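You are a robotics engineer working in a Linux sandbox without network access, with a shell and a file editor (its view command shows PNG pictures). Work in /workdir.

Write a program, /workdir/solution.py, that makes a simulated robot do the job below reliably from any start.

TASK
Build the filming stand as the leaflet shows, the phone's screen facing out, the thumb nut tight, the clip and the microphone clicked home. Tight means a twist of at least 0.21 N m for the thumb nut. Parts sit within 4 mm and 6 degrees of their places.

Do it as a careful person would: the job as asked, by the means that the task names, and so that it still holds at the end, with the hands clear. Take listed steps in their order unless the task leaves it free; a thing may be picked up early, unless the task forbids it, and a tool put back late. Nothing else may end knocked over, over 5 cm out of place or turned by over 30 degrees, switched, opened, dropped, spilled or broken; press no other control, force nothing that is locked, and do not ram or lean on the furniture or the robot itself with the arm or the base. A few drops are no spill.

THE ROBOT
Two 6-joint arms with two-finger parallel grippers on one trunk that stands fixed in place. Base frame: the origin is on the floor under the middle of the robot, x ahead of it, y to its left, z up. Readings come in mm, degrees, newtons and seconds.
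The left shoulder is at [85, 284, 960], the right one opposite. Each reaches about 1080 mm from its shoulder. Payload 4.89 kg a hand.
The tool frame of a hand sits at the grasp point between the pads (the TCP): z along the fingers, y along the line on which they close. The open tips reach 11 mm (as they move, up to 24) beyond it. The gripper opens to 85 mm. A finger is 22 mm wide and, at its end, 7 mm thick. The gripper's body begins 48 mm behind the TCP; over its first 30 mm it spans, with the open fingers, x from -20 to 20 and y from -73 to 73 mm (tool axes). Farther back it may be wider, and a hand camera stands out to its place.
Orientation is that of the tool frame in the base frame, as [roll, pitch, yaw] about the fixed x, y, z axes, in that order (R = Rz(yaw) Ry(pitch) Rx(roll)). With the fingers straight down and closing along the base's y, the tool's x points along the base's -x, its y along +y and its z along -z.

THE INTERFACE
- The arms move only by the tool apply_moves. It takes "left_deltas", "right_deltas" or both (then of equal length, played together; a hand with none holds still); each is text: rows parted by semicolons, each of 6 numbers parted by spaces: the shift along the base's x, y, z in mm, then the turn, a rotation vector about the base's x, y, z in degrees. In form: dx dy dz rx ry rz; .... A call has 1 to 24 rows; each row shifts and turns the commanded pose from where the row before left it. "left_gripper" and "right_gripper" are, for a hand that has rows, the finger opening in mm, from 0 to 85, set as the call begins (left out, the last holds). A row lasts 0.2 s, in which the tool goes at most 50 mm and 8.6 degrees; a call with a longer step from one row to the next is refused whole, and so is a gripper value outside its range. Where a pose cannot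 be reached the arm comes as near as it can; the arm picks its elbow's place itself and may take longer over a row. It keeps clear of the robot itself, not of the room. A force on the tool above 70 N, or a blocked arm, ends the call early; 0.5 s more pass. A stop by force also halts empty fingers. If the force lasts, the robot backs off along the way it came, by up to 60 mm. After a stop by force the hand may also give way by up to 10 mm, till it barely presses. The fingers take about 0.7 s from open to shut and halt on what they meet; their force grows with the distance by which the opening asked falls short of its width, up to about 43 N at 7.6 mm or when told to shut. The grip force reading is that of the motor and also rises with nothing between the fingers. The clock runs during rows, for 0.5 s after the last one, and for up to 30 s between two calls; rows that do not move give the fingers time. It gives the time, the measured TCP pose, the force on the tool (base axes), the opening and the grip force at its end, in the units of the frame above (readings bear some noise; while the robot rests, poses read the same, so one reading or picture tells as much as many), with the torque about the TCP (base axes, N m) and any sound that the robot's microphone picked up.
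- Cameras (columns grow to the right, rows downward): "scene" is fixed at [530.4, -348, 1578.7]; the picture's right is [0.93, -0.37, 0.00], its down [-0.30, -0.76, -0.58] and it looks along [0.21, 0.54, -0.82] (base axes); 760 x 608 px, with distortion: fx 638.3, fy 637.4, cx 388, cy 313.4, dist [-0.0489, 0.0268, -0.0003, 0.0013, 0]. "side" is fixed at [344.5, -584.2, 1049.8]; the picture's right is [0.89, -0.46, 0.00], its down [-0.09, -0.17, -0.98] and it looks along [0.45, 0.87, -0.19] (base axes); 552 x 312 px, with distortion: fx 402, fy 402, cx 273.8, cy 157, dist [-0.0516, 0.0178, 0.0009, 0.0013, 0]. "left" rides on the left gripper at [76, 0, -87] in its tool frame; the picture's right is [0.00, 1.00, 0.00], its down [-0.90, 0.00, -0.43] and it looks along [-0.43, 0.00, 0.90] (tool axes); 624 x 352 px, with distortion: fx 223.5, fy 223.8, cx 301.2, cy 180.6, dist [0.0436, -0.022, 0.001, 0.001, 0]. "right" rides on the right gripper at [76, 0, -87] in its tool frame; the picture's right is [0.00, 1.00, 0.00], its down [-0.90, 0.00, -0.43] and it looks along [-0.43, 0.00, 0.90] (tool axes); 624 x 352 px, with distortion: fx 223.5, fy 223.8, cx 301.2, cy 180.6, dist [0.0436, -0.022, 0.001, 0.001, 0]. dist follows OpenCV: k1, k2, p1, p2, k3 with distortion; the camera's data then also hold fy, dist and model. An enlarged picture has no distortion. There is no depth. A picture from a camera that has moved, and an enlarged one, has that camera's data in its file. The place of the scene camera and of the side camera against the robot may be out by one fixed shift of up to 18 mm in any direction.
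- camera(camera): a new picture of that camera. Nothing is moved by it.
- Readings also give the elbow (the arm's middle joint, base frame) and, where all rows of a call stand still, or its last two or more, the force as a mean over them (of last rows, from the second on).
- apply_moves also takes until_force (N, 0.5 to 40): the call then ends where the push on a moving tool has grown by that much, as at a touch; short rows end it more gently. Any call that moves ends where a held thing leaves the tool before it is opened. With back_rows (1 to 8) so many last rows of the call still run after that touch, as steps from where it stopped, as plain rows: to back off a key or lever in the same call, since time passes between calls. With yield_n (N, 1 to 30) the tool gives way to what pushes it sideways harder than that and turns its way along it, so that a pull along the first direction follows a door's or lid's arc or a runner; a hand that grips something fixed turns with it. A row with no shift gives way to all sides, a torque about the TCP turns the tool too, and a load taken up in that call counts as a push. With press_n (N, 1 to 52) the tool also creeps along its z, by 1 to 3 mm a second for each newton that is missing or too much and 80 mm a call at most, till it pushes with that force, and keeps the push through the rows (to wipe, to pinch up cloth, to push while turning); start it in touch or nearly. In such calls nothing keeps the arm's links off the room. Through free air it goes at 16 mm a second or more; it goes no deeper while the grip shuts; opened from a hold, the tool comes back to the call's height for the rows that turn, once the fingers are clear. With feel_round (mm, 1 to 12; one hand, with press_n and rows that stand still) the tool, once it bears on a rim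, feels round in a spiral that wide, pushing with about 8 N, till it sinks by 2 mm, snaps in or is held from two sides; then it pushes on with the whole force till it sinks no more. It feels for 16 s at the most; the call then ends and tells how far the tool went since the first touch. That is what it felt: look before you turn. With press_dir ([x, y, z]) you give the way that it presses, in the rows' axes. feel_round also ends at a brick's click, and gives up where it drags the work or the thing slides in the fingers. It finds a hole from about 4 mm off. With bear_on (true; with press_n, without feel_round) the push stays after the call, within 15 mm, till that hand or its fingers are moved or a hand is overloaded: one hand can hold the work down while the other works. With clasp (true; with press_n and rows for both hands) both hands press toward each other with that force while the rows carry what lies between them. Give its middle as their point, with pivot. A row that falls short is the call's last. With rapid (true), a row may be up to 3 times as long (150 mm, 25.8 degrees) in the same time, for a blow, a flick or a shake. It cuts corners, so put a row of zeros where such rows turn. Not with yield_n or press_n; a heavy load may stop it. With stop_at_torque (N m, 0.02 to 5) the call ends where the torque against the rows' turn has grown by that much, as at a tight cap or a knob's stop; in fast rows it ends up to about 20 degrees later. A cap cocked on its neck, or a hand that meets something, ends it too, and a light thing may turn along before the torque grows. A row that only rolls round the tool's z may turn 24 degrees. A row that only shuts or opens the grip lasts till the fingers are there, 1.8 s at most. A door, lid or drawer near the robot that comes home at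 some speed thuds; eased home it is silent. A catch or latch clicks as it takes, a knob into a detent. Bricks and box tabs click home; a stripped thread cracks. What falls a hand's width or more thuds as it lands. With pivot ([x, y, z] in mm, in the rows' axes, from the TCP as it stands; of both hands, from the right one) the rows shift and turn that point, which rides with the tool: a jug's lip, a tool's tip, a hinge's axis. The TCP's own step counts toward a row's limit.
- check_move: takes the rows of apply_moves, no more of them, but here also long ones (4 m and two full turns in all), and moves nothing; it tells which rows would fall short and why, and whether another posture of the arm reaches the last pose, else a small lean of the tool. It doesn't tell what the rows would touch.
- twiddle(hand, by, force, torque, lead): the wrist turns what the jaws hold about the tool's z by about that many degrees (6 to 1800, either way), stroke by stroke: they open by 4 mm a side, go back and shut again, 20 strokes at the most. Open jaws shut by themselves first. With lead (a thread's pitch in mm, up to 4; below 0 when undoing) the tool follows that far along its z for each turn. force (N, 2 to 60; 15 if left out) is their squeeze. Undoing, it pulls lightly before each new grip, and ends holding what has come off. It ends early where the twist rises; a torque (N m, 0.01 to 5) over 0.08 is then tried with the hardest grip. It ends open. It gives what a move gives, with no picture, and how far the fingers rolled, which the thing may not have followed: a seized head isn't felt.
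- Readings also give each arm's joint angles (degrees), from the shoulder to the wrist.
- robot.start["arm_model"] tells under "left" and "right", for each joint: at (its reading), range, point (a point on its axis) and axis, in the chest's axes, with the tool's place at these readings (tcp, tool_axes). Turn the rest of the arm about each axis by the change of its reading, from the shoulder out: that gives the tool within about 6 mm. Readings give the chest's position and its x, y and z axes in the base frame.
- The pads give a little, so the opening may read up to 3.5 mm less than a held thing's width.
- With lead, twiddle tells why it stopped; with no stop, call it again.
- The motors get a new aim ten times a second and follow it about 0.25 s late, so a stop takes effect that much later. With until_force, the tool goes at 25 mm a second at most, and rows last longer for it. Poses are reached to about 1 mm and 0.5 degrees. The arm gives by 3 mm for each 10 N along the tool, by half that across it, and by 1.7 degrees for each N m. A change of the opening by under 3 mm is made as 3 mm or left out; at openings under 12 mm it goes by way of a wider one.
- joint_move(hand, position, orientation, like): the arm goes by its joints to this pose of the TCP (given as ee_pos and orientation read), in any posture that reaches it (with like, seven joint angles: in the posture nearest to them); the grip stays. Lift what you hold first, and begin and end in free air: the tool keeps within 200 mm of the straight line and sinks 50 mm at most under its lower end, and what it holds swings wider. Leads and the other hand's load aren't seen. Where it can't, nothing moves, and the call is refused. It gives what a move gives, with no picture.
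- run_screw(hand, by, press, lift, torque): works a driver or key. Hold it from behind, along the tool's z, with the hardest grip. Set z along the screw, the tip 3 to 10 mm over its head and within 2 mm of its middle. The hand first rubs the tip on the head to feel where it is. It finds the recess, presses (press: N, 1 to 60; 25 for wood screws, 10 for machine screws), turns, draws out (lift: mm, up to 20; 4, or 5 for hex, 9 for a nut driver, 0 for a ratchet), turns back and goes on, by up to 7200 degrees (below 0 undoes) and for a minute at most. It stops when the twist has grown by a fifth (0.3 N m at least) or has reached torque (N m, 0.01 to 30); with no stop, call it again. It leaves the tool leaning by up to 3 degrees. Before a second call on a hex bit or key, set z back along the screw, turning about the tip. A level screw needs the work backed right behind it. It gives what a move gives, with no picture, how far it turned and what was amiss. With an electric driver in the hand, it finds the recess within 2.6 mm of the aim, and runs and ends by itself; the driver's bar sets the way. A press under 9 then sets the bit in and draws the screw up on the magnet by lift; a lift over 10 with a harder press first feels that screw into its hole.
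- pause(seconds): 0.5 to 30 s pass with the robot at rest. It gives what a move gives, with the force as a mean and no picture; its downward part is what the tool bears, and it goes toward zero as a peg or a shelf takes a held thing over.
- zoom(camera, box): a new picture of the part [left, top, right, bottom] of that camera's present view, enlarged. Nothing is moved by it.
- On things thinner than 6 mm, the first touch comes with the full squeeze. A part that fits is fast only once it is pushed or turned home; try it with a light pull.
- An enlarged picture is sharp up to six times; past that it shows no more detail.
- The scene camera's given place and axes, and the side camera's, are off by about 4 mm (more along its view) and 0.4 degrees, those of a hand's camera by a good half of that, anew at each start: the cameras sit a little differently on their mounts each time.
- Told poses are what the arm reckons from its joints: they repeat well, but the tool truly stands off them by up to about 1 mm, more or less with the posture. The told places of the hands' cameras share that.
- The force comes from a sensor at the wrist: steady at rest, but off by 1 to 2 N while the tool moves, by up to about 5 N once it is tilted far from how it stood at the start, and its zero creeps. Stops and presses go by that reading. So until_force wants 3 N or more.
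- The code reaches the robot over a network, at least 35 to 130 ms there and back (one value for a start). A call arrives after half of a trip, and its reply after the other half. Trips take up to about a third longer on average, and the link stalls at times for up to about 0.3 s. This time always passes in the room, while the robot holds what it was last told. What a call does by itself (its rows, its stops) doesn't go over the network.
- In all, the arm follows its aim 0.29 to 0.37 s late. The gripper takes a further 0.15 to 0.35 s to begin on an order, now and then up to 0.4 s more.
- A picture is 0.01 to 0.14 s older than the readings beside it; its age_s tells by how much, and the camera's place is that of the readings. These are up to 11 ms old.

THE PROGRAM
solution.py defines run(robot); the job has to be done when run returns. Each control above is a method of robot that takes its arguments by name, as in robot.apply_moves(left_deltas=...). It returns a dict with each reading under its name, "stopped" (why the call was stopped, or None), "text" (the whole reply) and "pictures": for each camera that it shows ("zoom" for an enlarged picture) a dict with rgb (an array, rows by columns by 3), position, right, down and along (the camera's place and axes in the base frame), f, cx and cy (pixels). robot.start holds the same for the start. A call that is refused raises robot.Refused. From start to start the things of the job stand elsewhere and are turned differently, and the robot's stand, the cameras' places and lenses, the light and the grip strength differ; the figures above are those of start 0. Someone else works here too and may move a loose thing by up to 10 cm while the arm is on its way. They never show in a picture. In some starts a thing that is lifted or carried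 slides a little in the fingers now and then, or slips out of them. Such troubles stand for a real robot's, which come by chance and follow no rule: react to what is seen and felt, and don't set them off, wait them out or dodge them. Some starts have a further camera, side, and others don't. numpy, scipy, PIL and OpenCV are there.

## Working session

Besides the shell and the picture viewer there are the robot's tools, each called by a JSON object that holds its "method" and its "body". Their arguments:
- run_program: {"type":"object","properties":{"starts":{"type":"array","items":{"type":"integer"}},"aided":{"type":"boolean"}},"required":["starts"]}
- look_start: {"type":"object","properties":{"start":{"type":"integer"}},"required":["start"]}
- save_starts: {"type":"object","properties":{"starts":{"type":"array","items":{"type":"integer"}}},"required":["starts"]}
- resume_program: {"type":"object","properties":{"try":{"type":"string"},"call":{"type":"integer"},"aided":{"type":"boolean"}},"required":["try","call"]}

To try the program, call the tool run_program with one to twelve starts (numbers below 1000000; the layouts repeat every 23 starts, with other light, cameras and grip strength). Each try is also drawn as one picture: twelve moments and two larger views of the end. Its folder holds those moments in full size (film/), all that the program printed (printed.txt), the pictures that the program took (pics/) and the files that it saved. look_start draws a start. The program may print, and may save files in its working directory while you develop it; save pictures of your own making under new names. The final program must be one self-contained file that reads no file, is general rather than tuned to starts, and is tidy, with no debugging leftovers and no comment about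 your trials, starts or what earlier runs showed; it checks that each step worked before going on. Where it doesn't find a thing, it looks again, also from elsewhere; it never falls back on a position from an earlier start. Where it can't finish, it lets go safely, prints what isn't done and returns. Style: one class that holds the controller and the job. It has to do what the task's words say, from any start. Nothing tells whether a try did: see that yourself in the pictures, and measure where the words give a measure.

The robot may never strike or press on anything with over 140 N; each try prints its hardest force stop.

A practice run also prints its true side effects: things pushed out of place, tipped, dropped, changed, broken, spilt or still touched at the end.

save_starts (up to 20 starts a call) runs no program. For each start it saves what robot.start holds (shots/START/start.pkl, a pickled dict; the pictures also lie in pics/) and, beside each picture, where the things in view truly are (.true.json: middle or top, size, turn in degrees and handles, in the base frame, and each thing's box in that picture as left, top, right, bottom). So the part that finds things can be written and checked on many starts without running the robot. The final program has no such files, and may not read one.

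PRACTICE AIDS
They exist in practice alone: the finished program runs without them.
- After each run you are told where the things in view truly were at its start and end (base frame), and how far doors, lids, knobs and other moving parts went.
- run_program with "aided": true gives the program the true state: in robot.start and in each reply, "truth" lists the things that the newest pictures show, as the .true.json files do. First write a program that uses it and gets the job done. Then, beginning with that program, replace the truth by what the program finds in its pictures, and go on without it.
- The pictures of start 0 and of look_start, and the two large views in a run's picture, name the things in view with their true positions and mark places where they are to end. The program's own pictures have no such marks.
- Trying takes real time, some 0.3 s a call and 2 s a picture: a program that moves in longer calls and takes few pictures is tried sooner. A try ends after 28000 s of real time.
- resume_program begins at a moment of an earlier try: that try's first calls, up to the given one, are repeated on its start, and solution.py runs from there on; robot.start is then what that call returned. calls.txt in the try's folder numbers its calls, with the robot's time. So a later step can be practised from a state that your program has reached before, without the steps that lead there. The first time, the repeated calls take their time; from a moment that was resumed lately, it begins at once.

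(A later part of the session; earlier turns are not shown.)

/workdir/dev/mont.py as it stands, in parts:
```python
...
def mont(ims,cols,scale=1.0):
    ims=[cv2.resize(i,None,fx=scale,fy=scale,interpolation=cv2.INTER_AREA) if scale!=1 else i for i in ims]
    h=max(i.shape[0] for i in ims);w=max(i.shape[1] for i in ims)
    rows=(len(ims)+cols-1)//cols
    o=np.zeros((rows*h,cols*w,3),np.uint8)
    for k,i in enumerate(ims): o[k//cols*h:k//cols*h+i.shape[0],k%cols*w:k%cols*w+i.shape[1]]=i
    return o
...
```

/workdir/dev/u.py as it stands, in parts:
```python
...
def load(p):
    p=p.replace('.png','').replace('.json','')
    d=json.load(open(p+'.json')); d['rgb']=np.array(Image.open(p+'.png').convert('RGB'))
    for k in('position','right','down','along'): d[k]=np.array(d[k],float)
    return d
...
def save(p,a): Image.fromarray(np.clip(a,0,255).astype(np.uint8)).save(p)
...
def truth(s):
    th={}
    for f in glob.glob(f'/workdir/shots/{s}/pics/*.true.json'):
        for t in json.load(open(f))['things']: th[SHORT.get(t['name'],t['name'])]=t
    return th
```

{"method": "run_program", "body": {"starts": [0]}}

```text
start 0: the program ran to its end; ended at 15 s after 19 calls; force stops 0; side effects: none; picture: runs/003_start0/film.png
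truly, at the start (base frame, mm): filming stand base middle [780.0, 81.0, 775.0], turned 95.0 degrees; power bank middle [698.0, -100.0, 770.0], turned -146.0 degrees; stand pole middle [850.0, 466.0, 812.0], turned 47.0 degrees; cross bar middle [775.0, 233.0, 757.0], turned 4.0 degrees; phone cradle middle [897.0, 12.0, 794.0], turned 97.0 degrees; phone middle [800.0, -157.0, 781.0], turned -81.0 degrees; video light middle [825.0, 355.0, 777.0], turned 71.0 degrees; light battery middle [672.0, 562.0, 768.0], turned -156.0 degrees; warm filter middle [838.0, -151.0, 777.0], turned -81.0 degrees; foam windscreen middle [663.0, 131.0, 763.0], turned -74.0 degrees; thumb nut middle [959.0, 35.0, 748.0], turned -56.0 degrees; phone clip middle [671.0, 17.0, 748.0], turned -40.0 degrees; microphone middle [945.0, 347.0, 752.0], turned 53.0 degrees; cheese waffle middle [714.0, -311.0, 789.0]; cheese waffle middle [714.0, -377.0, 789.0]; door lever middle [289.0, 672.0, 1021.0], turned to -0.0 degrees (shut 0.0, open 40.0)
truly, at the end (base frame, mm): filming stand base middle [780.0, 81.0, 775.0], turned 95.0 degrees; power bank middle [698.0, -100.0, 770.0], turned -146.0 degrees; stand pole middle [850.0, 466.0, 812.0], turned 47.0 degrees; cross bar middle [775.0, 233.0, 757.0], turned 4.0 degrees; phone cradle middle [897.0, 12.0, 794.0], turned 97.0 degrees; phone middle [800.0, -157.0, 781.0], turned -81.0 degrees; video light middle [825.0, 355.0, 777.0], turned 71.0 degrees; light battery middle [672.0, 562.0, 768.0], turned -156.0 degrees; warm filter middle [838.0, -151.0, 777.0], turned -81.0 degrees; foam windscreen middle [663.0, 131.0, 763.0], turned -74.0 degrees; thumb nut middle [959.0, 35.0, 748.0], turned -56.0 degrees; phone clip middle [671.0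, 17.0, 748.0], turned -40.0 degrees; microphone middle [945.0, 347.0, 752.0], turned 53.0 degrees; cheese waffle middle [714.0, -311.0, 789.0]; cheese waffle middle [714.0, -377.0, 789.0]; waffle stand middle [715.0, -345.0, 766.0], turned -90.0 degrees
truly, parts that move: door lever turns from 0 (shut) to 40 (open) degrees: -0 at the start, -0 to -0 on the way, -0 at the end
.4, 1172.6]), 'right': array([ 0.    ,  1.    , -0.0012]), 'down': array([9.027e-01, 5.000e-04, 4.302e-01]), 'along': array([ 0.4302, -0.0012, -0.9027]), 'f': 1332.8, 'cx': 603.3, 'cy': 477.9, 'age_s': 0.02, 'rgb': (350, 624, 3)}
0.2749800682067871 3.52 times; it has an f, cx and cy of its own {'position': array([ 626.6,  370.4, 1172.6]), 'right': array([ 0.    ,  1.    , -0.0012]), 'down': array([9.027e-01, 5.000e-04, 4.302e-01]), 'along': array([ 0.4302, -0.0012, -0.9027]), 'f': 786.4, 'cx': 490.8, 'cy': 282.0, 'age_s': 0.047, 'rgb': (350, 624, 3)}
0.2683134078979492 10.52 times; it has an f, cx and cy of its own {'position': array([ 626.6,  370.4, 1172.6]), 'right': array([ 0.    ,  1.    , -0.0012]), 'down': array([9.027e-01, 5.000e-04, 4.302e-01]), 'along': array([ 0.4302, -0.0012, -0.9027]), 'f': 2350.6, 'cx': 639.2, 'cy': 695.2, 'age_s': 0.05, 'rgb': (350, 624, 3)}
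0.28118181228637695 0.91 times; it has an f, cx and cy of its own {'position': array([ 626.6,  370.4, 1172.6]), 'right': array([ 0.    ,  1.    , -0.0012]), 'down': array([9.027e-01, 5.000e-04, 4.302e-01]), 'along': array([ 0.4302, -0.0011, -0.9027]), 'f': 202.5, 'cx': 292.2, 'cy': 184.3, 'age_s': 0.019, 'rgb': (350, 624, 3)}
ref -20 is not a number from 0 to 624
0.20150446891784668 {'stopped': None, 'text': 'left hand would fall short: row 1, 2 (row 1: joint 3 at its end (1 is at the shoulder); short by 202.0 mm and 0.0 degrees; no clear posture reaches the last pose from here)', 'left hand would fall short': 'row 1, 2 (row 1: joint 3 at its end (1 is at the shoulder); short by 202.0 mm and 0.0 degrees; no clear posture reaches the last pose from here)', 'pictures': {}}
1.4669976234436035 12.8 [702.3, 370.3, 1085.9] [179.9, 0.0, -84.0] [0.1, 0.4, -0.1] 20.4
0.8419835567474365 time: 14.5
left_ee_pos: [702.4, 370.0, 1085.9]
left_orientation: [179.9, 0.0, -84.2]
left_wrist_force: [-0.2, -0.3, -0.1]
left_ft_torque: [0.03, -0.03, -0.02]
left_width: 20.4
left_finger_force: 0.2
left_joint angles: [-7.6, 19.2, 0.0, 75.6, 94.7, 90.0, 88.3]
left_elbow: [200.0, 430.9, 1361.1]
right_ee_pos: [600.0, -300.2, 999.5]
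right_orientation: [-180.0, 0.0, 120.1]
right_wrist_force: [0.5, 0.2, 0.1]
right_ft_torque: [-0.03, 0.07, 0.01]
right_width: 85.2
right_finger_force: 0.1
right_joint angles: [-1.5, 9.4, 0.0, 101.2, 110.6, 90.0, 58.4]
right_elbow: [130.0, -415.0, 1379.1]
chest position: [0.0, -0.2, 960.0]
chest axes: [[1.0, -0.0001, 0.0], [0.0001, 1.0, 0.0001], [0.0, -0.0001, 1.0]]
matmul 0.2845041751861572
```

```bash
cd /workdir; d=$(ls -d runs/* | tail -1); cat $d/printed.txt; ls $d/pics
```

```text
/workdir/runs/003_start0 ['.link', 'solution.py', 'printed.txt', 'pics'] True 2
0.7831928730010986 time: 1.5
left_ee_pos: [701.5, 370.4, 1086.1]
left_orientation: [-179.9, -0.2, 179.9]
left_wrist_force: [-0.4, 0.3, -0.9]
left_ft_torque: [-0.07, -0.08, -0.01]
left_width: 85.2
left_finger_force: 0.1
left_joint angles: [-7.6, 19.1, 0.0, 75.7, 94.7, 90.0, -7.7]
left_elbow: [198.9, 432.0, 1362.2]
right_ee_pos: [545.6, -127.5, 1040.5]
right_orientation: [180.0, 0.0, 180.0]
right_wrist_force: [-0.1, 0.1, -0.7]
right_ft_torque: [-0.02, -0.03, 0.01]
right_width: 85.2
right_finger_force: 0.0
right_joint angles: [17.4, 9.6, 0.0, 94.6, 104.3, 90.0, 17.4]
right_elbow: [125.1, -392.2, 1379.0]
left joints allow a turn about the tool's z of: [160.0, -180.0]
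chest position: [0.0, -0.2, 960.0]
chest axes: [[1.0, -0.0001, 0.0], [0.0001, 1.0, 0.0001], [0.0, -0.0001, 1.0]] ['stopped', 'text', 'time', 'left_ee_pos', 'left_orientation', 'left_wrist_force', 'left_ft_torque', 'left_width', 'left_finger_force', 'left_joint angles', 'left_elbow', 'right_ee_pos', 'right_orientation', 'right_wrist_force', 'right_ft_torque', 'right_width', 'right_finger_force', 'right_joint angles', 'right_elbow', "left joints allow a turn about the tool's z of", 'chest position', 'chest axes', 'pictures'] []
0.49814367294311523 2.6 [701.3, 370.5, 1085.9] [-179.9, 0.0, -180.0] [-0.1, 1.0, -0.6]
0.4398610591888428 3.5 [701.3, 370.5, 1085.9] [-179.9, 0.0, -180.0] [-0.6, 0.9, -0.5]
0.44855690002441406 4.4 [701.3, 370.5, 1085.9] [-179.9, 0.0, -180.0] [-0.5, 0.6, -0.8]
0.45688295364379883 5.3 [701.3, 370.5, 1085.9] [-179.9, 0.0, -180.0] [-0.2, 0.6, -0.7]
0.7059998512268066 6.2 [701.3, 370.5, 1085.9] [-179.9, 0.0, -180.0] [-0.3, 0.7, -0.4]
0.449460506439209 7.2 [702.1, 370.2, 1085.7] [-179.9, 0.0, -180.0] [-0.2, 0.1, -0.8]
0.44489407539367676 8.1 [702.2, 370.2, 1085.7] [-179.9, 0.0, -180.0] [-0.1, 0.1, -0.6]
0.49982190132141113 time: 9.1
left_ee_pos: [702.2, 370.2, 1085.8]
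left_orientation: [-179.9, 0.0, -180.0]
left_wrist_force: [-0.2, 0.1, -0.6]
left_mean force: [-0.1, 0.12, -0.6]
left_ft_torque: [-0.04, -0.04, -0.02]
left_width: 85.2
left_finger_force: 0.1
left_joint angles: [-7.6, 19.2, 0.0, 75.7, 94.9, 89.9, -7.6]
left_elbow: [199.0, 432.0, 1361.0]
right_ee_pos: [545.6, -127.3, 1040.5]
right_orientation: [180.0, 0.0, 180.0]
right_wrist_force: [0.0, 0.1, -0.1]
right_mean force: [-0.16, -0.08, -0.02]
right_ft_torque: [-0.01, -0.01, 0.0]
right_width: 85.2
right_finger_force: 0.2
right_joint angles: [17.4, 9.6, 0.0, 94.6, 104.3, 90.0, 17.4]
right_elbow: [126.0, -392.0, 1378.8]
chest position: [0.0, -0.1, 960.0]
chest axes: [[1.0, 0.0, 0.0], [0.0, 1.0, 0.0], [0.0, 0.0, 1.0]]
0.39830946922302246 taken ['stopped', 'text', 'taken', 'pictures']
0.3009524345397949 5.96 times; it has an f, cx and cy of its own {'position': array([ 626.6,  370.4, 1172.6]), 'right': array([ 0.    ,  1.    , -0.0012]), 'down': array([9.027e-01, 5.000e-04, 4.302e-01]), 'along': array([ 0.4302, -0.0012, -0.9027]), 'f': 1332.8, 'cx': 603.3, 'cy': 477.9, 'age_s': 0.02, 'rgb': (350, 624, 3)}
0.2749800682067871 3.52 times; it has an f, cx and cy of its own {'position': array([ 626.6,  370.4, 1172.6]), 'right': array([ 0.    ,  1.    , -0.0012]), 'down': array([9.027e-01, 5.000e-04, 4.302e-01]), 'along': array([ 0.4302, -0.0012, -0.9027]), 'f': 786.4, 'cx': 490.8, 'cy': 282.0, 'age_s': 0.047, 'rgb': (350, 624, 3)}
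0.2683134078979492 10.52 times; it has an f, cx and cy of its own {'position': array([ 626.6,  370.4, 1172.6]), 'right': array([ 0.    ,  1.    , -0.0012]), 'down': array([9.027e-01, 5.000e-04, 4.302e-01]), 'along': array([ 0.4302, -0.0012, -0.9027]), 'f': 2350.6, 'cx': 639.2, 'cy': 695.2, 'age_s': 0.05, 'rgb': (350, 624, 3)}
0.28118181228637695 0.91 times; it has an f, cx and cy of its own {'position': array([ 626.6,  370.4, 1172.6]), 'right': array([ 0.    ,  1.    , -0.0012]), 'down': array([9.027e-01, 5.000e-04, 4.302e-01]), 'along': array([ 0.4302, -0.0011, -0.9027]), 'f': 202.5, 'cx': 292.2, 'cy': 184.3, 'age_s': 0.019, 'rgb': (350, 624, 3)}
ref -20 is not a number from 0 to 624
0.20150446891784668 {'stopped': None, 'text': 'left hand would fall short: row 1, 2 (row 1: joint 3 at its end (1 is at the shoulder); short by 202.0 mm and 0.0 degrees; no clear posture reaches the last pose from here)', 'left hand would fall short': 'row 1, 2 (row 1: joint 3 at its end (1 is at the shoulder); short by 202.0 mm and 0.0 degrees; no clear posture reaches the last pose from here)', 'pictures': {}}
1.4669976234436035 12.8 [702.3, 370.3, 1085.9] [179.9, 0.0, -84.0] [0.1, 0.4, -0.1] 20.4
0.8419835567474365 time: 14.5
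left_ee_pos: [702.4, 370.0, 1085.9]
left_orientation: [179.9, 0.0, -84.2]
left_wrist_force: [-0.2, -0.3, -0.1]
left_ft_torque: [0.03, -0.03, -0.02]
left_width: 20.4
left_finger_force: 0.2
left_joint angles: [-7.6, 19.2, 0.0, 75.6, 94.7, 90.0, 88.3]
left_elbow: [200.0, 430.9, 1361.1]
right_ee_pos: [600.0, -300.2, 999.5]
right_orientation: [-180.0, 0.0, 120.1]
right_wrist_force: [0.5, 0.2, 0.1]
right_ft_torque: [-0.03, 0.07, 0.01]
right_width: 85.2
right_finger_force: 0.1
right_joint angles: [-1.5, 9.4, 0.0, 101.2, 110.6, 90.0, 58.4]
right_elbow: [130.0, -415.0, 1379.1]
chest position: [0.0, -0.2, 960.0]
chest axes: [[1.0, -0.0001, 0.0], [0.0001, 1.0, 0.0001], [0.0, -0.0001, 1.0]]
matmul 0.2845041751861572
000_left.json
000_left.png
000_right.json
000_right.png
000_scene.json
000_scene.png
000_side.json
000_side.png
011_left.json
011_left.png
012_zoom.json
012_zoom.png
013_zoom.json
013_zoom.png
014_zoom.json
014_zoom.png
015_zoom.json
015_zoom.png
019_left.json
019_left.png
```

```bash
cd /workdir; cat > dev/lib0.py <<'EOF'
import numpy as np, time, pickle
from scipy.spatial.transform import Rotation as Rot
def rx(a): return Rot.from_euler('x',a,degrees=True).as_matrix()
def ry(a): return Rot.from_euler('y',a,degrees=True).as_matrix()
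def rz(a): return Rot.from_euler('z',a,degrees=True).as_matrix()
def frame(R=None,p=(0,0,0)):
    T=np.eye(4)
    if R is not None: T[:3,:3]=R
    T[:3,3]=p; return T
def inv(T): return frame(T[:3,:3].T,-T[:3,:3].T@T[:3,3])
DOWN=np.diag([-1.,1,-1])
M=np.diag([1.,-1,1,1])
R0=np.array([[-1.,0,0],[0,0,1],[0,1,0]])
def wrap(a): return (a+180)%360-180
def ik(h,T):
    if h=='left': T=M@T@M
    R=T[:3,:3]; w=T[:3,3]-242*R[:,2]-[60,-420,960]
    r=np.hypot(w[0],w[1])
    if r<140: return None
    q1=np.degrees(np.arctan2(w[1],w[0])-np.arcsin(134/r))
    A=rz(-q1)@R; z=A[:,2]
    q5=np.degrees(np.arccos(np.clip(z[1],-1,1)))
    phi=np.degrees(np.arctan2(-z[0],-z[2]))
    B=(ry(phi)@rx(-q5)@R0).T@A
    q6=np.degrees(np.arctan2(B[1,0],B[0,0]))
    v=rz(-q1)@w-100*ry(phi)[:,0]
    c=(v[0]**2+v[2]**2-425**2-392**2)/(2*425*392)
    if abs(c)>1: return None
    q3=np.arccos(c); q2=np.degrees(np.arctan2(v[0],v[2])-np.arctan2(392*np.sin(q3),425+392*np.cos(q3))); q3=np.degrees(q3)
    q=np.array([q1,q2,q3,q2+q3-phi,q5,q6])
    lo=np.array([-168,-93,10,-64,15,-172]);hi=np.array([168,110,160,271,165,172])
    return q if (q>lo).all() and (q<hi).all() else None
def ori(h,q):
    R=rz(q[0])@ry(q[1]+q[2]-q[3])@rx(-q[4])@R0@rz(q[5])
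    return M[:3,:3]@R@M[:3,:3] if h=='left' else R
SHORT={'filming stand base':'base','power bank':'bank','stand pole':'pole','cross bar':'bar','phone cradle':'cradle','phone':'phone','video light':'light','light battery':'battery','warm filter':'filter','foam windscreen':'foam','thumb nut':'nut','phone clip':'clip','microphone':'mic','slotted wooden rest':'rest'}
class Ex:
    def __init__(s,robot):
        s.robot=robot; s.r=robot.start; s.truth={}; s.upd(s.r); s.cmd={h:s.pose(h) for h in('left','right')}; s.log=[]
    def upd(s,r):
        if 'time' in r: s.r=r
        for t in r.get('truth',[]): s.truth[SHORT.get(t['name'],t['name'])]=t
        return r
    def pose(s,h): return frame(Rot.from_euler('xyz',s.r[h+'_orientation'],degrees=True).as_matrix(),s.r[h+'_ee_pos'])
    def rows(s,h,Ts,**kw):
        out=[];c=s.cmd[h]
        for T in Ts:
            out.append(np.r_[T[:3,3]-c[:3,3],Rot.from_matrix(T[:3,:3]@c[:3,:3].T).as_rotvec(degrees=True)]);c=T
        for i in range(0,len(out),24):
            r=s.upd(s.robot.apply_moves(**{h+'_deltas':';'.join(' '.join('%.3f'%v for v in o) for o in out[i:i+24])},**kw))
            if r['stopped']:
                print('STOPPED',r['stopped']); s.cmd[h]=s.pose(h); return r
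        s.cmd[h]=c; return r
    def go(s,h,T,step=40,**kw):
        a=s.cmd[h];qa=ik(h,a);qb=ik(h,T)
        n=int(max(np.linalg.norm(T[:3,3]-a[:3,3])/step,1))+1
        while True:
            Ts=[frame(ori(h,qa+(qb-qa)*t),a[:3,3]+(T[:3,3]-a[:3,3])*t) for t in np.linspace(0,1,n+1)]
            if max(Rot.from_matrix(x[:3,:3]@y[:3,:3].T).magnitude() for x,y in zip(Ts,Ts[1:]))<np.radians(8): break
            n+=1
        return s.rows(h,Ts[1:],**kw)
    def via(s,h,T,z=1000,**kw):
        a=s.cmd[h].copy(); a[2,3]=max(a[2,3],z); b=T.copy(); b[2,3]=max(b[2,3],z)
        if ik(h,a) is not None and a[2,3]>s.cmd[h][2,3]+1: s.go(h,a)
        if ik(h,b) is not None: s.go(h,b)
        return s.go(h,T,**kw)
    def grip(s,h,w,n=6): return s.rows(h,[s.cmd[h]]*n,**{h+'_gripper':w})
    def settle(s): return s.upd(s.robot.pause(seconds=0.5))
    def cam(s,c): return s.upd(s.robot.camera(camera=c))['pictures'][c]
    def camT(s,h):
        p=s.robot.start['pictures'][h]
        T0=frame(Rot.from_euler('xyz',s.robot.start[h+'_orientation'],degrees=True).as_matrix(),s.robot.start[h+'_ee_pos'])
        return s.pose(h)@inv(T0)@frame(np.c_[p['right'],p['down'],p['along']],p['position'])
    def shot(s,c,pts,tag,margin=1.1):
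        p=s.robot.start['pictures'][c];H,W=p['rgb'].shape[:2]
        C=s.camT(c) if c in s.cmd else frame(np.c_[p['right'],p['down'],p['along']],p['position'])
        q=(np.array(pts)-C[:3,3])@C[:3,:3]; x=q[:,:2]/q[:,2:]; r2=(x*x).sum(1,keepdims=True)
        uv=x*(1+p['dist'][0]*r2+p['dist'][1]*r2*r2)*p['f']+[p['cx'],p['cy']]
        lo,hi=uv.min(0),uv.max(0);m=(lo+hi)/2;k=min(max(((hi-lo)*margin/[W,H]).max(),1/6),1)
        half=np.array([W,H])*k/2;m=np.clip(m,half,[W,H]-half)
        r=s.upd(s.robot.zoom(camera=c,box=[float(round(v,1)) for v in np.r_[m-half,m+half].clip(0,[W,H,W,H])]))
        z=dict(r['pictures']['zoom']);z['tag']=tag;z['cam']=c;z['read']={k:v for k,v in s.r.items() if k not in('pictures','truth','text','arm_model')};z['truth']=dict(s.truth)
        s.log.append(z);return z
    def dump(s): pickle.dump(s.log,open('log.pkl','wb'))
    def tpose(s,n):
        t=s.truth[n];return frame(rz(t['yaw']),[*t['centre'][:2],t['foot_top_z'][0]])
    def box(s,n):
        t=s.truth[n];sz=np.array(t['size'])
        if t['tilt']>45: sz=np.array([90,90,28])
        return np.array([t['centre']+rz(t['yaw'])@(sz/2*[a,b,c]) for a in(-1,1) for b in(-1,1) for c in(-1,1)])
EOF
cat > solution.py <<'EOF'
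import sys; sys.path.insert(0,'/workdir/dev')
from lib0 import *
def run(robot):
    e=Ex(robot); h='right'
    e.go(h,frame(DOWN@rz(-40),[550,-550,1080]))
    e.cam(h); e.cam('scene')
    for n in ['base','bar','light','pole','clip','foam','mic','battery','cradle','phone','filter','nut','bank']:
        t=e.truth[n];c=np.array(t['centre'])
        D={'base':260,'bar':280,'pole':290,'cradle':260,'phone':250}.get(n,210)
        views=[]
        for az,el in[(0,40),(60,45),(90,40),(135,45),(180,40),(225,45),(270,40),(315,45),(0,0),(90,0),(180,0),(270,0)]:
            R=rz(t['yaw']+az)@ry(-(el-25.5) if el else 10)@DOWN
            d=rz(t['yaw']+az)@ry(-el)@[0,0,-1]
            T=frame(R,c-d*D-R@[76,0,-87])
            ptop=np.array(e.truth['pole']['centre'][:2])
            zmin=925 if np.linalg.norm(T[:2,3]-ptop)<150 else 880
            while T[2,3]<zmin: T[:3,3]-=d*5
            q=ik(h,T)
            if q is not None and np.hypot(*(T[:2,3]-[60,-420]))>280: views.append((q[5],az,el,T))
        views.sort(key=lambda v:v[0],reverse=ik(h,e.cmd[h])[5]>0)
        for _,az,el,T in views:
            e.via(h,T,z=935); e.settle()
            e.shot(h,e.box(n),(n,az,el))
    e.dump()
EOF
```

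```text
(no output)
```

{"method": "run_program", "body": {"starts": [2], "aided": true}}

```text
start 2: the program ran to its end; ended at 698 s after 660 calls; force stops 2, the hardest at 91 N; side effects: none; picture: runs/004_start2/film.png
truly, at the start (base frame, mm): filming stand base middle [606.0, -618.0, 775.0], turned -54.0 degrees; power bank middle [240.0, -689.0, 770.0], turned -164.0 degrees; stand pole middle [812.0, -227.0, 812.0], turned 75.0 degrees; cross bar middle [648.0, -419.0, 757.0], turned -46.0 degrees; phone cradle middle [523.0, -813.0, 794.0], turned -159.0 degrees; phone middle [398.0, -666.0, 781.0], turned -153.0 degrees; video light middle [762.0, -361.0, 777.0], turned -126.0 degrees; light battery middle [466.0, -531.0, 768.0], turned 144.0 degrees; warm filter middle [416.0, -700.0, 777.0], turned -153.0 degrees; foam windscreen middle [824.0, -476.0, 763.0], turned 179.0 degrees; thumb nut middle [309.0, -603.0, 748.0], turned -167.0 degrees; phone clip middle [678.0, -309.0, 748.0], turned 0.0 degrees; microphone middle [504.0, -445.0, 752.0], turned -85.0 degrees; door lever middle [609.0, 200.0, 1021.0], turned to -0.0 degrees (shut 0.0, open 40.0); cheese waffle middle [214.0, -796.0, 789.0]; green plate middle [318.0, -948.0, 749.0], turned -135.0 degrees
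truly, at the end (base frame, mm): filming stand base middle [606.0, -618.0, 775.0], turned -54.0 degrees; power bank middle [240.0, -689.0, 770.0], turned -164.0 degrees; stand pole middle [812.0, -227.0, 812.0], turned 75.0 degrees; cross bar middle [648.0, -419.0, 757.0], turned -46.0 degrees; phone cradle middle [523.0, -813.0, 794.0], turned -159.0 degrees; phone middle [398.0, -666.0, 781.0], turned -153.0 degrees; video light middle [762.0, -361.0, 777.0], turned -126.0 degrees; light battery middle [466.0, -531.0, 768.0], turned 144.0 degrees; warm filter middle [416.0, -700.0, 777.0], turned -153.0 degrees; foam windscreen middle [824.0, -476.0, 763.0], turned 179.0 degrees; thumb nut middle [309.0, -603.0, 748.0], turned -167.0 degrees; phone clip middle [678.0, -309.0, 748.0], turned 0.0 degrees; microphone middle [504.0, -445.0, 752.0], turned -85.0 degrees; cheese waffle middle [214.0, -796.0, 789.0]; slotted wooden rest middle [407.0, -684.0, 751.0], turned -153.0 degrees; waffle stand middle [191.0, -820.0, 766.0], turned -135.0 degrees
truly, parts that move: door lever turns from 0 (shut) to 40 (open) degrees: -0 at the start, -0 to -0 on the way, -0 at the end
STOPPED stopped in row 4 (right hand): the force on the tool passed its limit at 91 N (the readings are from after the stop); the commanded pose is now the measured one
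STOPPED stopped in row 2 (right hand): the force on the tool passed its limit at 85 N (the readings are from after the stop); the commanded pose is now the measured one
```

```bash
cd /workdir; python3 - <<'EOF'
import sys; sys.path.insert(0,'dev')
from u import *; from mont import mont
L=pickle.load(open('runs/004_start2/log.pkl','rb'))
from collections import defaultdict
g=defaultdict(list)
for i,z in enumerate(L): g[z['tag'][0]].append((i,z))
for n,v in g.items():
    ims=[]
    for i,z in v:
        im=z['rgb'].copy(); cv2.putText(im,'%d %s'%(i,z['tag'][1:]),(3,14),0,0.5,(255,255,0),1); ims.append(im)
    save(f'dev/v_{n}.png',mont(ims,3)); print(n,len(v),[int(z['f']) for i,z in v])
EOF
grep -n -i "stop" runs/004_start2/calls.txt | head; ls runs/004_start2/pics | head -8; du -sh runs/004_start2; df -h /workdir
```

```text
base 12 [485, 407, 415, 577, 519, 437, 405, 483, 413, 522, 577, 415]
bar 12 [419, 507, 511, 419, 366, 279, 504, 511, 507, 420, 281, 368]
light 11 [774, 1127, 622, 659, 818, 619, 911, 982, 812, 658, 835]
pole 8 [674, 1345, 655, 761, 653, 1345, 724, 1345]
clip 10 [1335, 1338, 1345, 1335, 1335, 1345, 1338, 1345, 1335, 1338]
foam 12 [1300, 1345, 1166, 1300, 1343, 1136, 1345, 1292, 1134, 1344, 1298, 1142]
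mic 12 [758, 919, 681, 744, 913, 681, 770, 687, 918, 756, 688, 926]
battery 10 [1160, 1338, 1343, 1099, 1130, 1345, 1097, 1345, 1335, 1103]
cradle 12 [750, 687, 485, 431, 371, 482, 686, 746, 547, 376, 434, 486]
phone 11 [619, 497, 417, 734, 836, 772, 613, 414, 493, 613, 775]
filter 11 [1345, 932, 776, 795, 930, 1344, 1338, 1056, 808, 783, 940]
nut 7 [1338, 1338, 1335, 1345, 1345, 1338, 1335]
bank 8 [753, 657, 552, 1026, 860, 564, 672, 767]
000_left.json
000_left.png
000_right.json
000_right.png
000_scene.json
000_scene.png
000_side.json
000_side.png
125M	runs/004_start2
Filesystem      Size  Used Avail Use% Mounted on
/dev/vda        252G  1.6G   80G   2% /
```

View /workdir/dev/v_light.png

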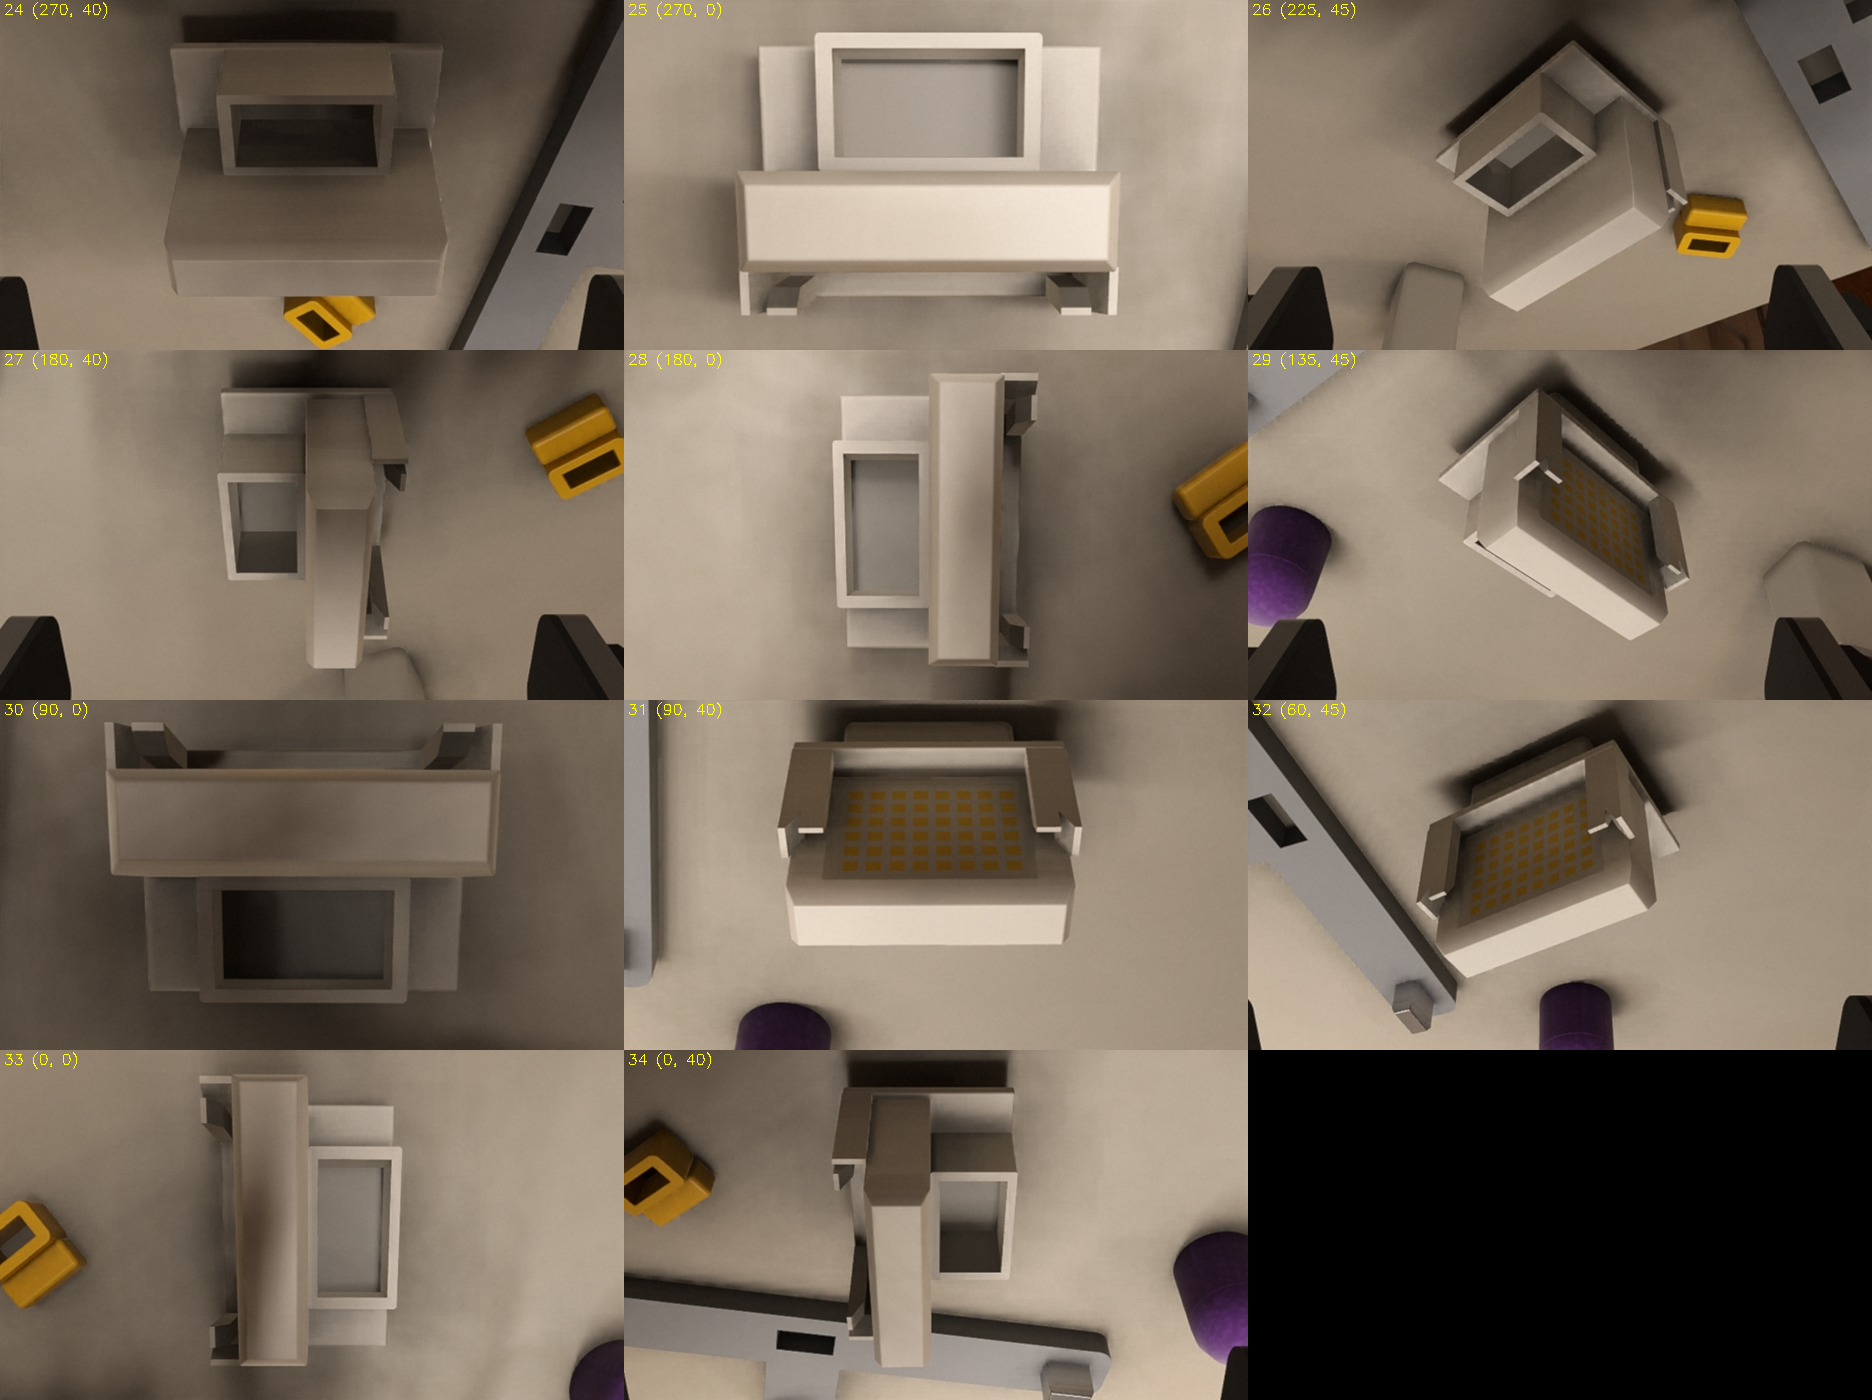

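View /workdir/dev/v_cradle.png

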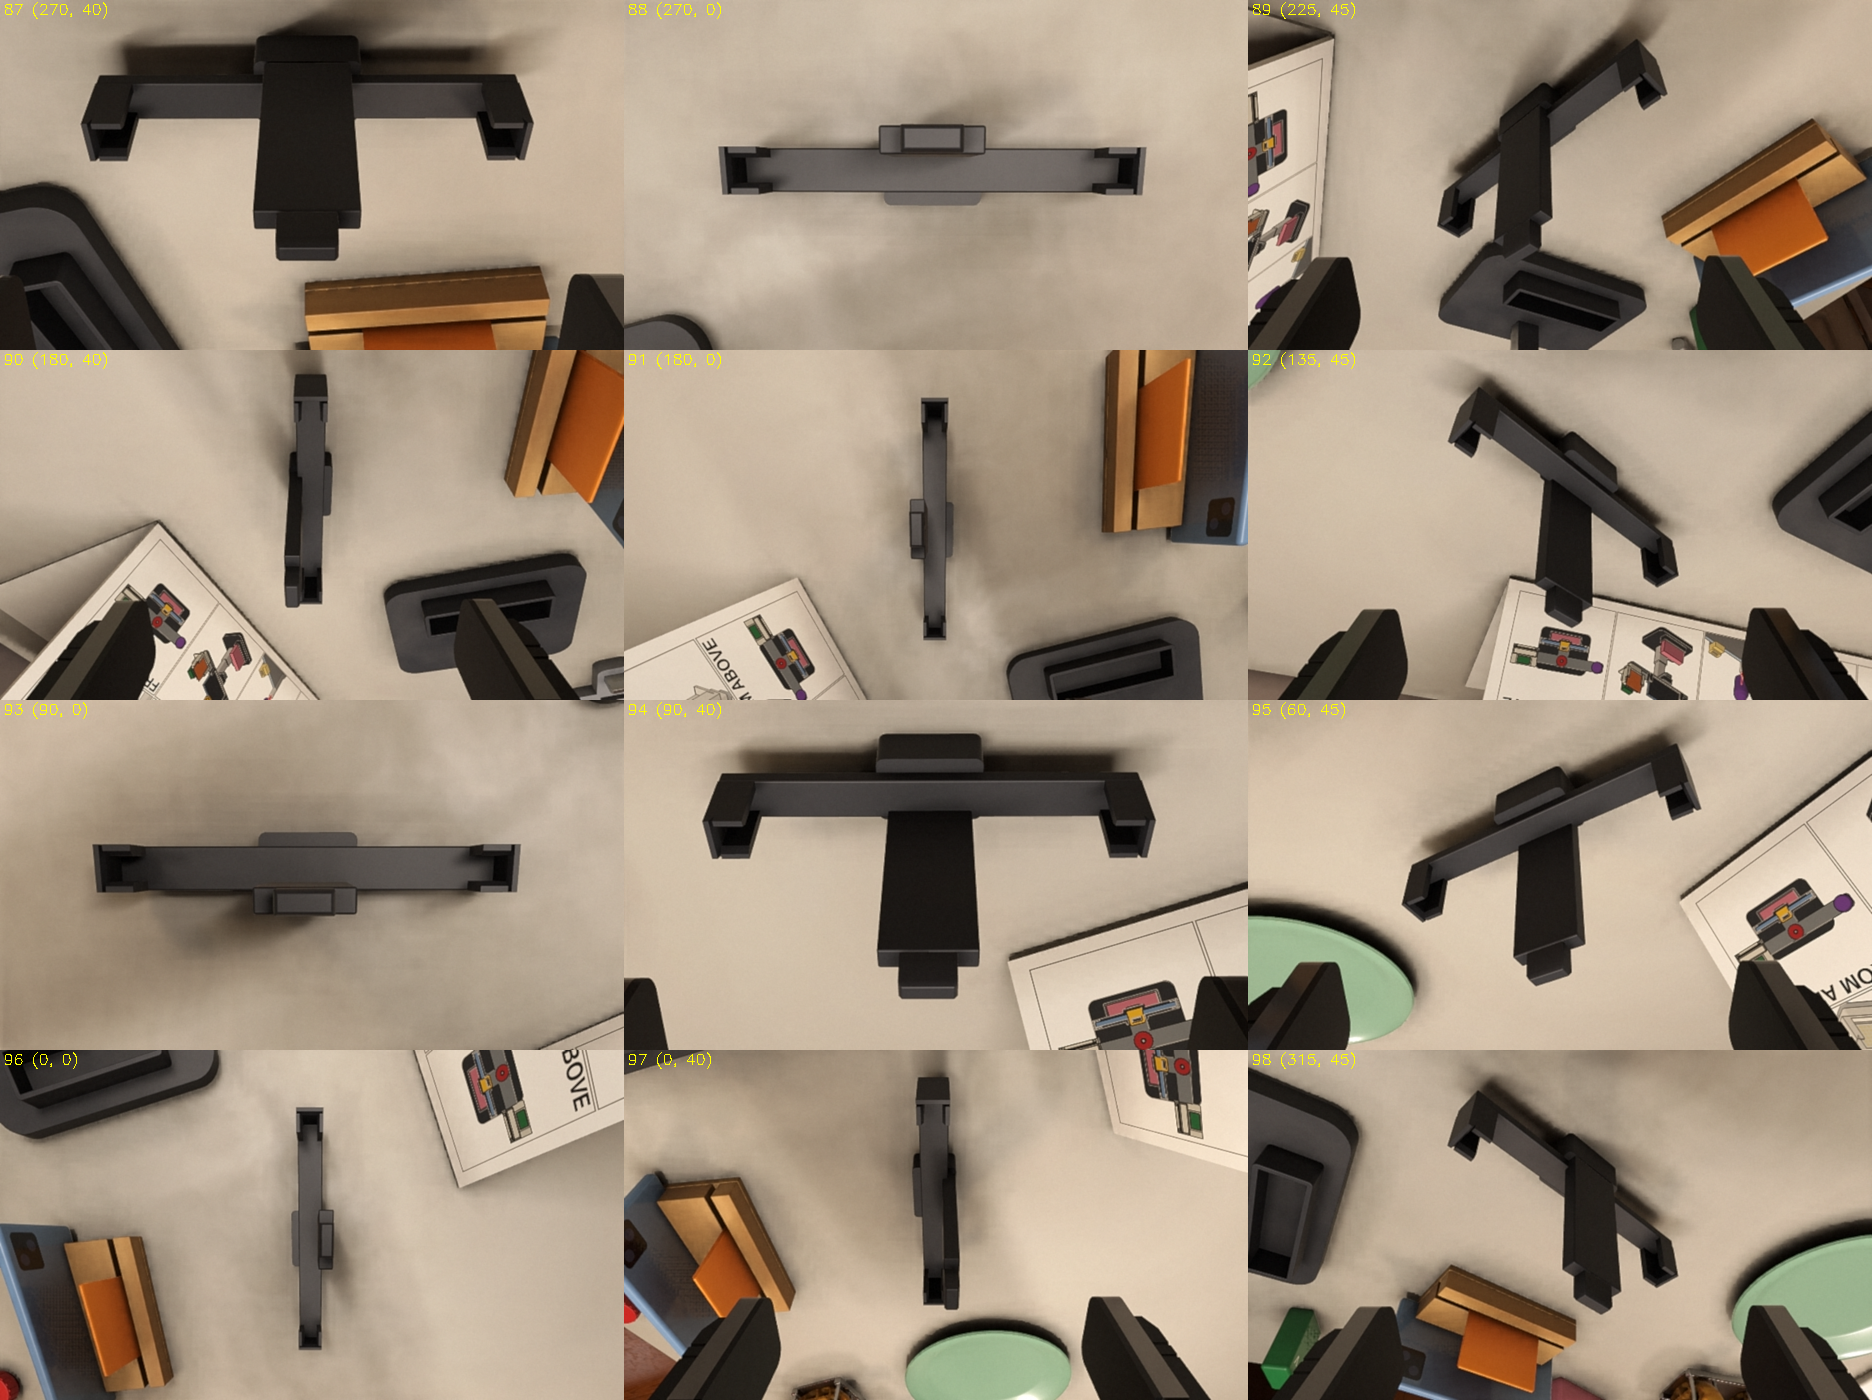

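```bash
cd /workdir; cat > dev/show.py <<'EOF'
import sys; sys.path.insert(0,'/workdir/dev')
from u import *; from mont import mont
L=pickle.load(open(sys.argv[1]+'/log.pkl','rb'))
cols=int(sys.argv[2]);sc=float(sys.argv[3]);ims=[]
ids=[int(a) for a in sys.argv[4:]] or range(len(L))
for i in ids:
    z=L[i]; im=z['rgb'].copy(); cv2.putText(im,'%d %s'%(i,z['tag']),(3,14),0,0.5,(255,255,0),1); ims.append(im)
save('/workdir/dev/v.png',mont(ims,cols,sc))
EOF
python3 -c "
import pickle
L=pickle.load(open('runs/004_start2/log.pkl','rb'))
print([(i,)+z['tag'] for i,z in enumerate(L) if z['tag'][0] in('pole','clip','foam','mic','nut','phone','battery','bar','filter','bank')])" | tr -d "' " | cut -c1-2600
```

```text
[(12,bar,225,45),(13,bar,270,40),(14,bar,270,0),(15,bar,315,45),(16,bar,0,40),(17,bar,0,0),(18,bar,60,45),(19,bar,90,0),(20,bar,90,40),(21,bar,135,45),(22,bar,180,0),(23,bar,180,40),(35,pole,180,40),(36,pole,180,0),(37,pole,225,45),(38,pole,270,40),(39,pole,315,45),(40,pole,0,0),(41,pole,0,40),(42,pole,90,0),(43,clip,135,45),(44,clip,90,40),(45,clip,90,0),(46,clip,60,45),(47,clip,0,40),(48,clip,0,0),(49,clip,315,45),(50,clip,270,0),(51,clip,270,40),(52,clip,225,45),(53,foam,0,40),(54,foam,0,0),(55,foam,60,45),(56,foam,90,40),(57,foam,90,0),(58,foam,135,45),(59,foam,180,0),(60,foam,180,40),(61,foam,225,45),(62,foam,270,0),(63,foam,270,40),(64,foam,315,45),(65,mic,225,45),(66,mic,180,40),(67,mic,180,0),(68,mic,135,45),(69,mic,90,40),(70,mic,90,0),(71,mic,60,45),(72,mic,0,0),(73,mic,0,40),(74,mic,315,45),(75,mic,270,0),(76,mic,270,40),(77,battery,60,45),(78,battery,90,40),(79,battery,90,0),(80,battery,135,45),(81,battery,180,40),(82,battery,180,0),(83,battery,225,45),(84,battery,270,0),(85,battery,270,40),(86,battery,315,45),(99,phone,315,45),(100,phone,0,40),(101,phone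,0,0),(102,phone,60,45),(103,phone,90,40),(104,phone,90,0),(105,phone,135,45),(106,phone,180,0),(107,phone,180,40),(108,phone,225,45),(109,phone,270,0),(110,filter,270,0),(111,filter,225,45),(112,filter,180,40),(113,filter,180,0),(114,filter,135,45),(115,filter,90,0),(116,filter,90,40),(117,filter,60,45),(118,filter,0,0),(119,filter,0,40),(120,filter,315,45),(121,nut,315,45),(122,nut,0,40),(123,nut,60,45),(124,nut,90,0),(125,nut,180,0),(126,nut,225,45),(127,nut,270,40),(128,bank,225,45),(129,bank,180,40),(130,bank,180,0),(131,bank,90,0),(132,bank,60,45),(133,bank,0,0),(134,bank,0,40),(135,bank,315,45)]
```

View /workdir/dev/v_pole.png

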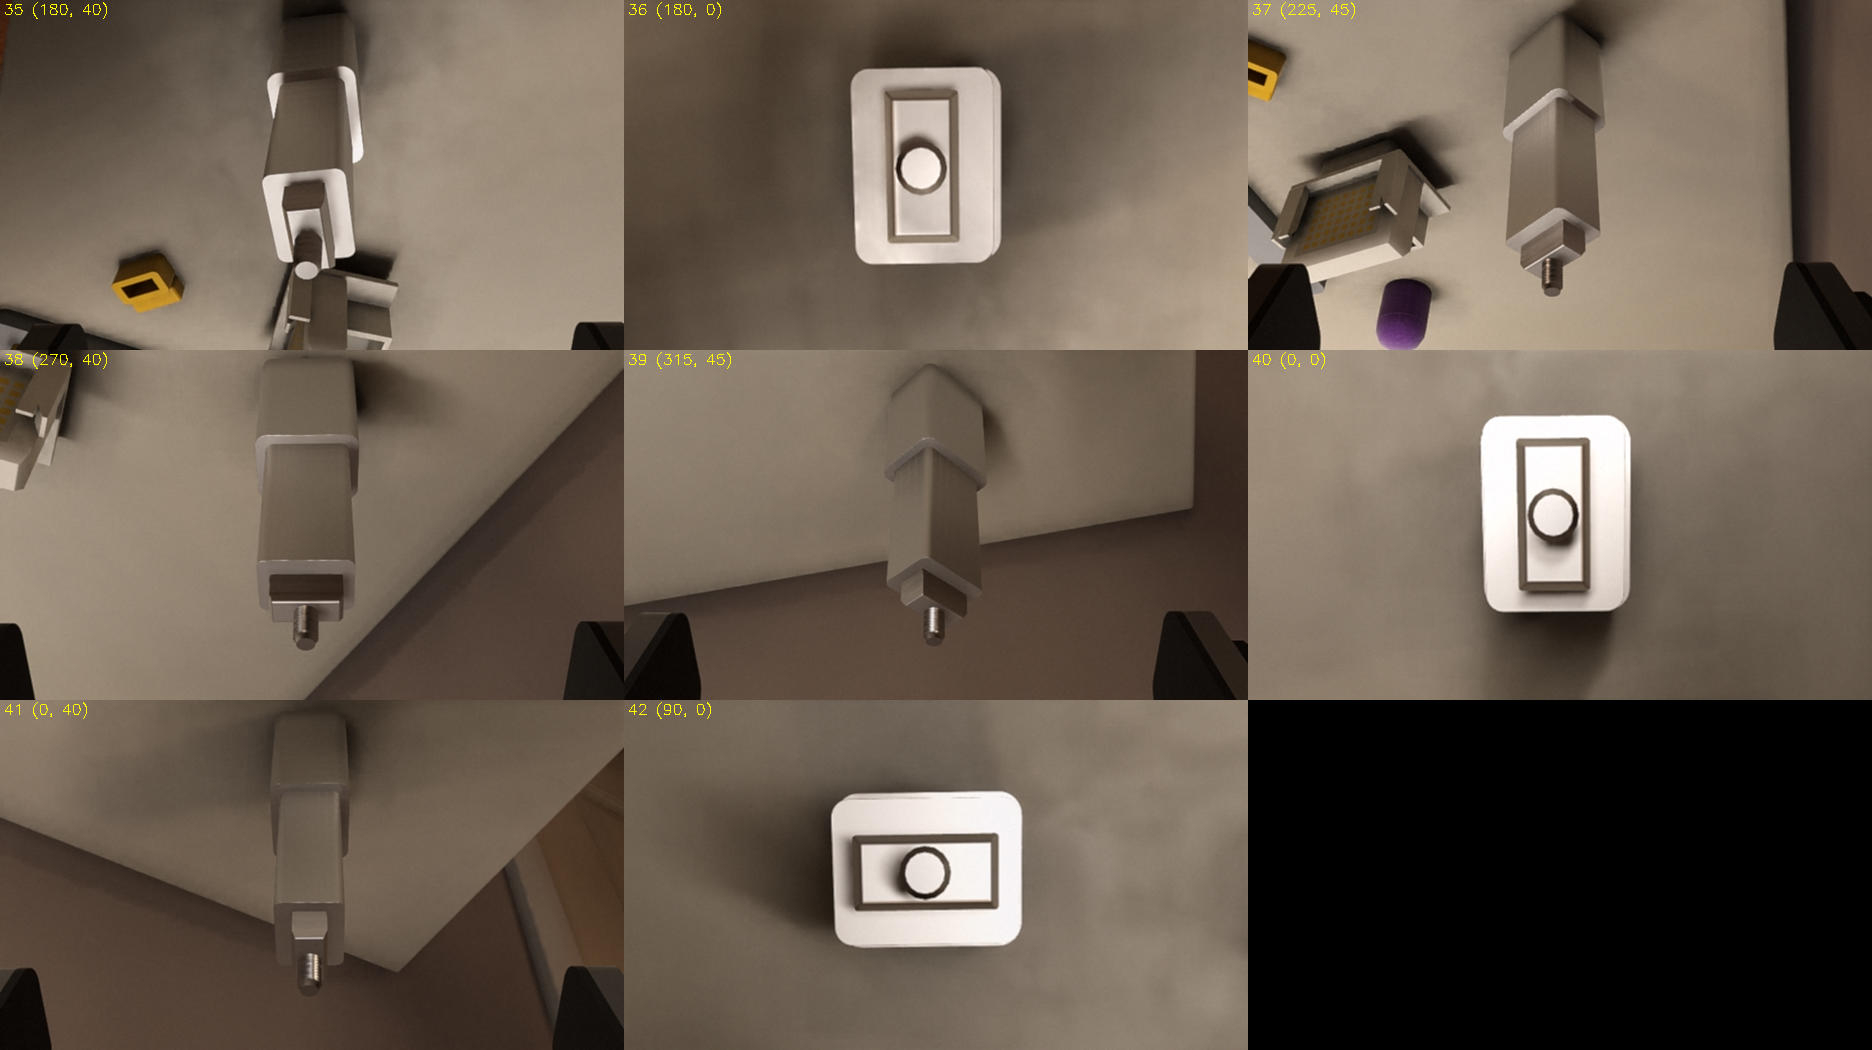

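```bash
cd /workdir; python3 dev/show.py runs/004_start2 3 1 44 45 47 51 53 54 66 69 70 73 122 124; cp dev/v.png dev/v1.png;  python3 dev/show.py runs/004_start2 3 1 13 14 16 78 79 101 103 104 108 110 113 131
```

```text
(no output)
```

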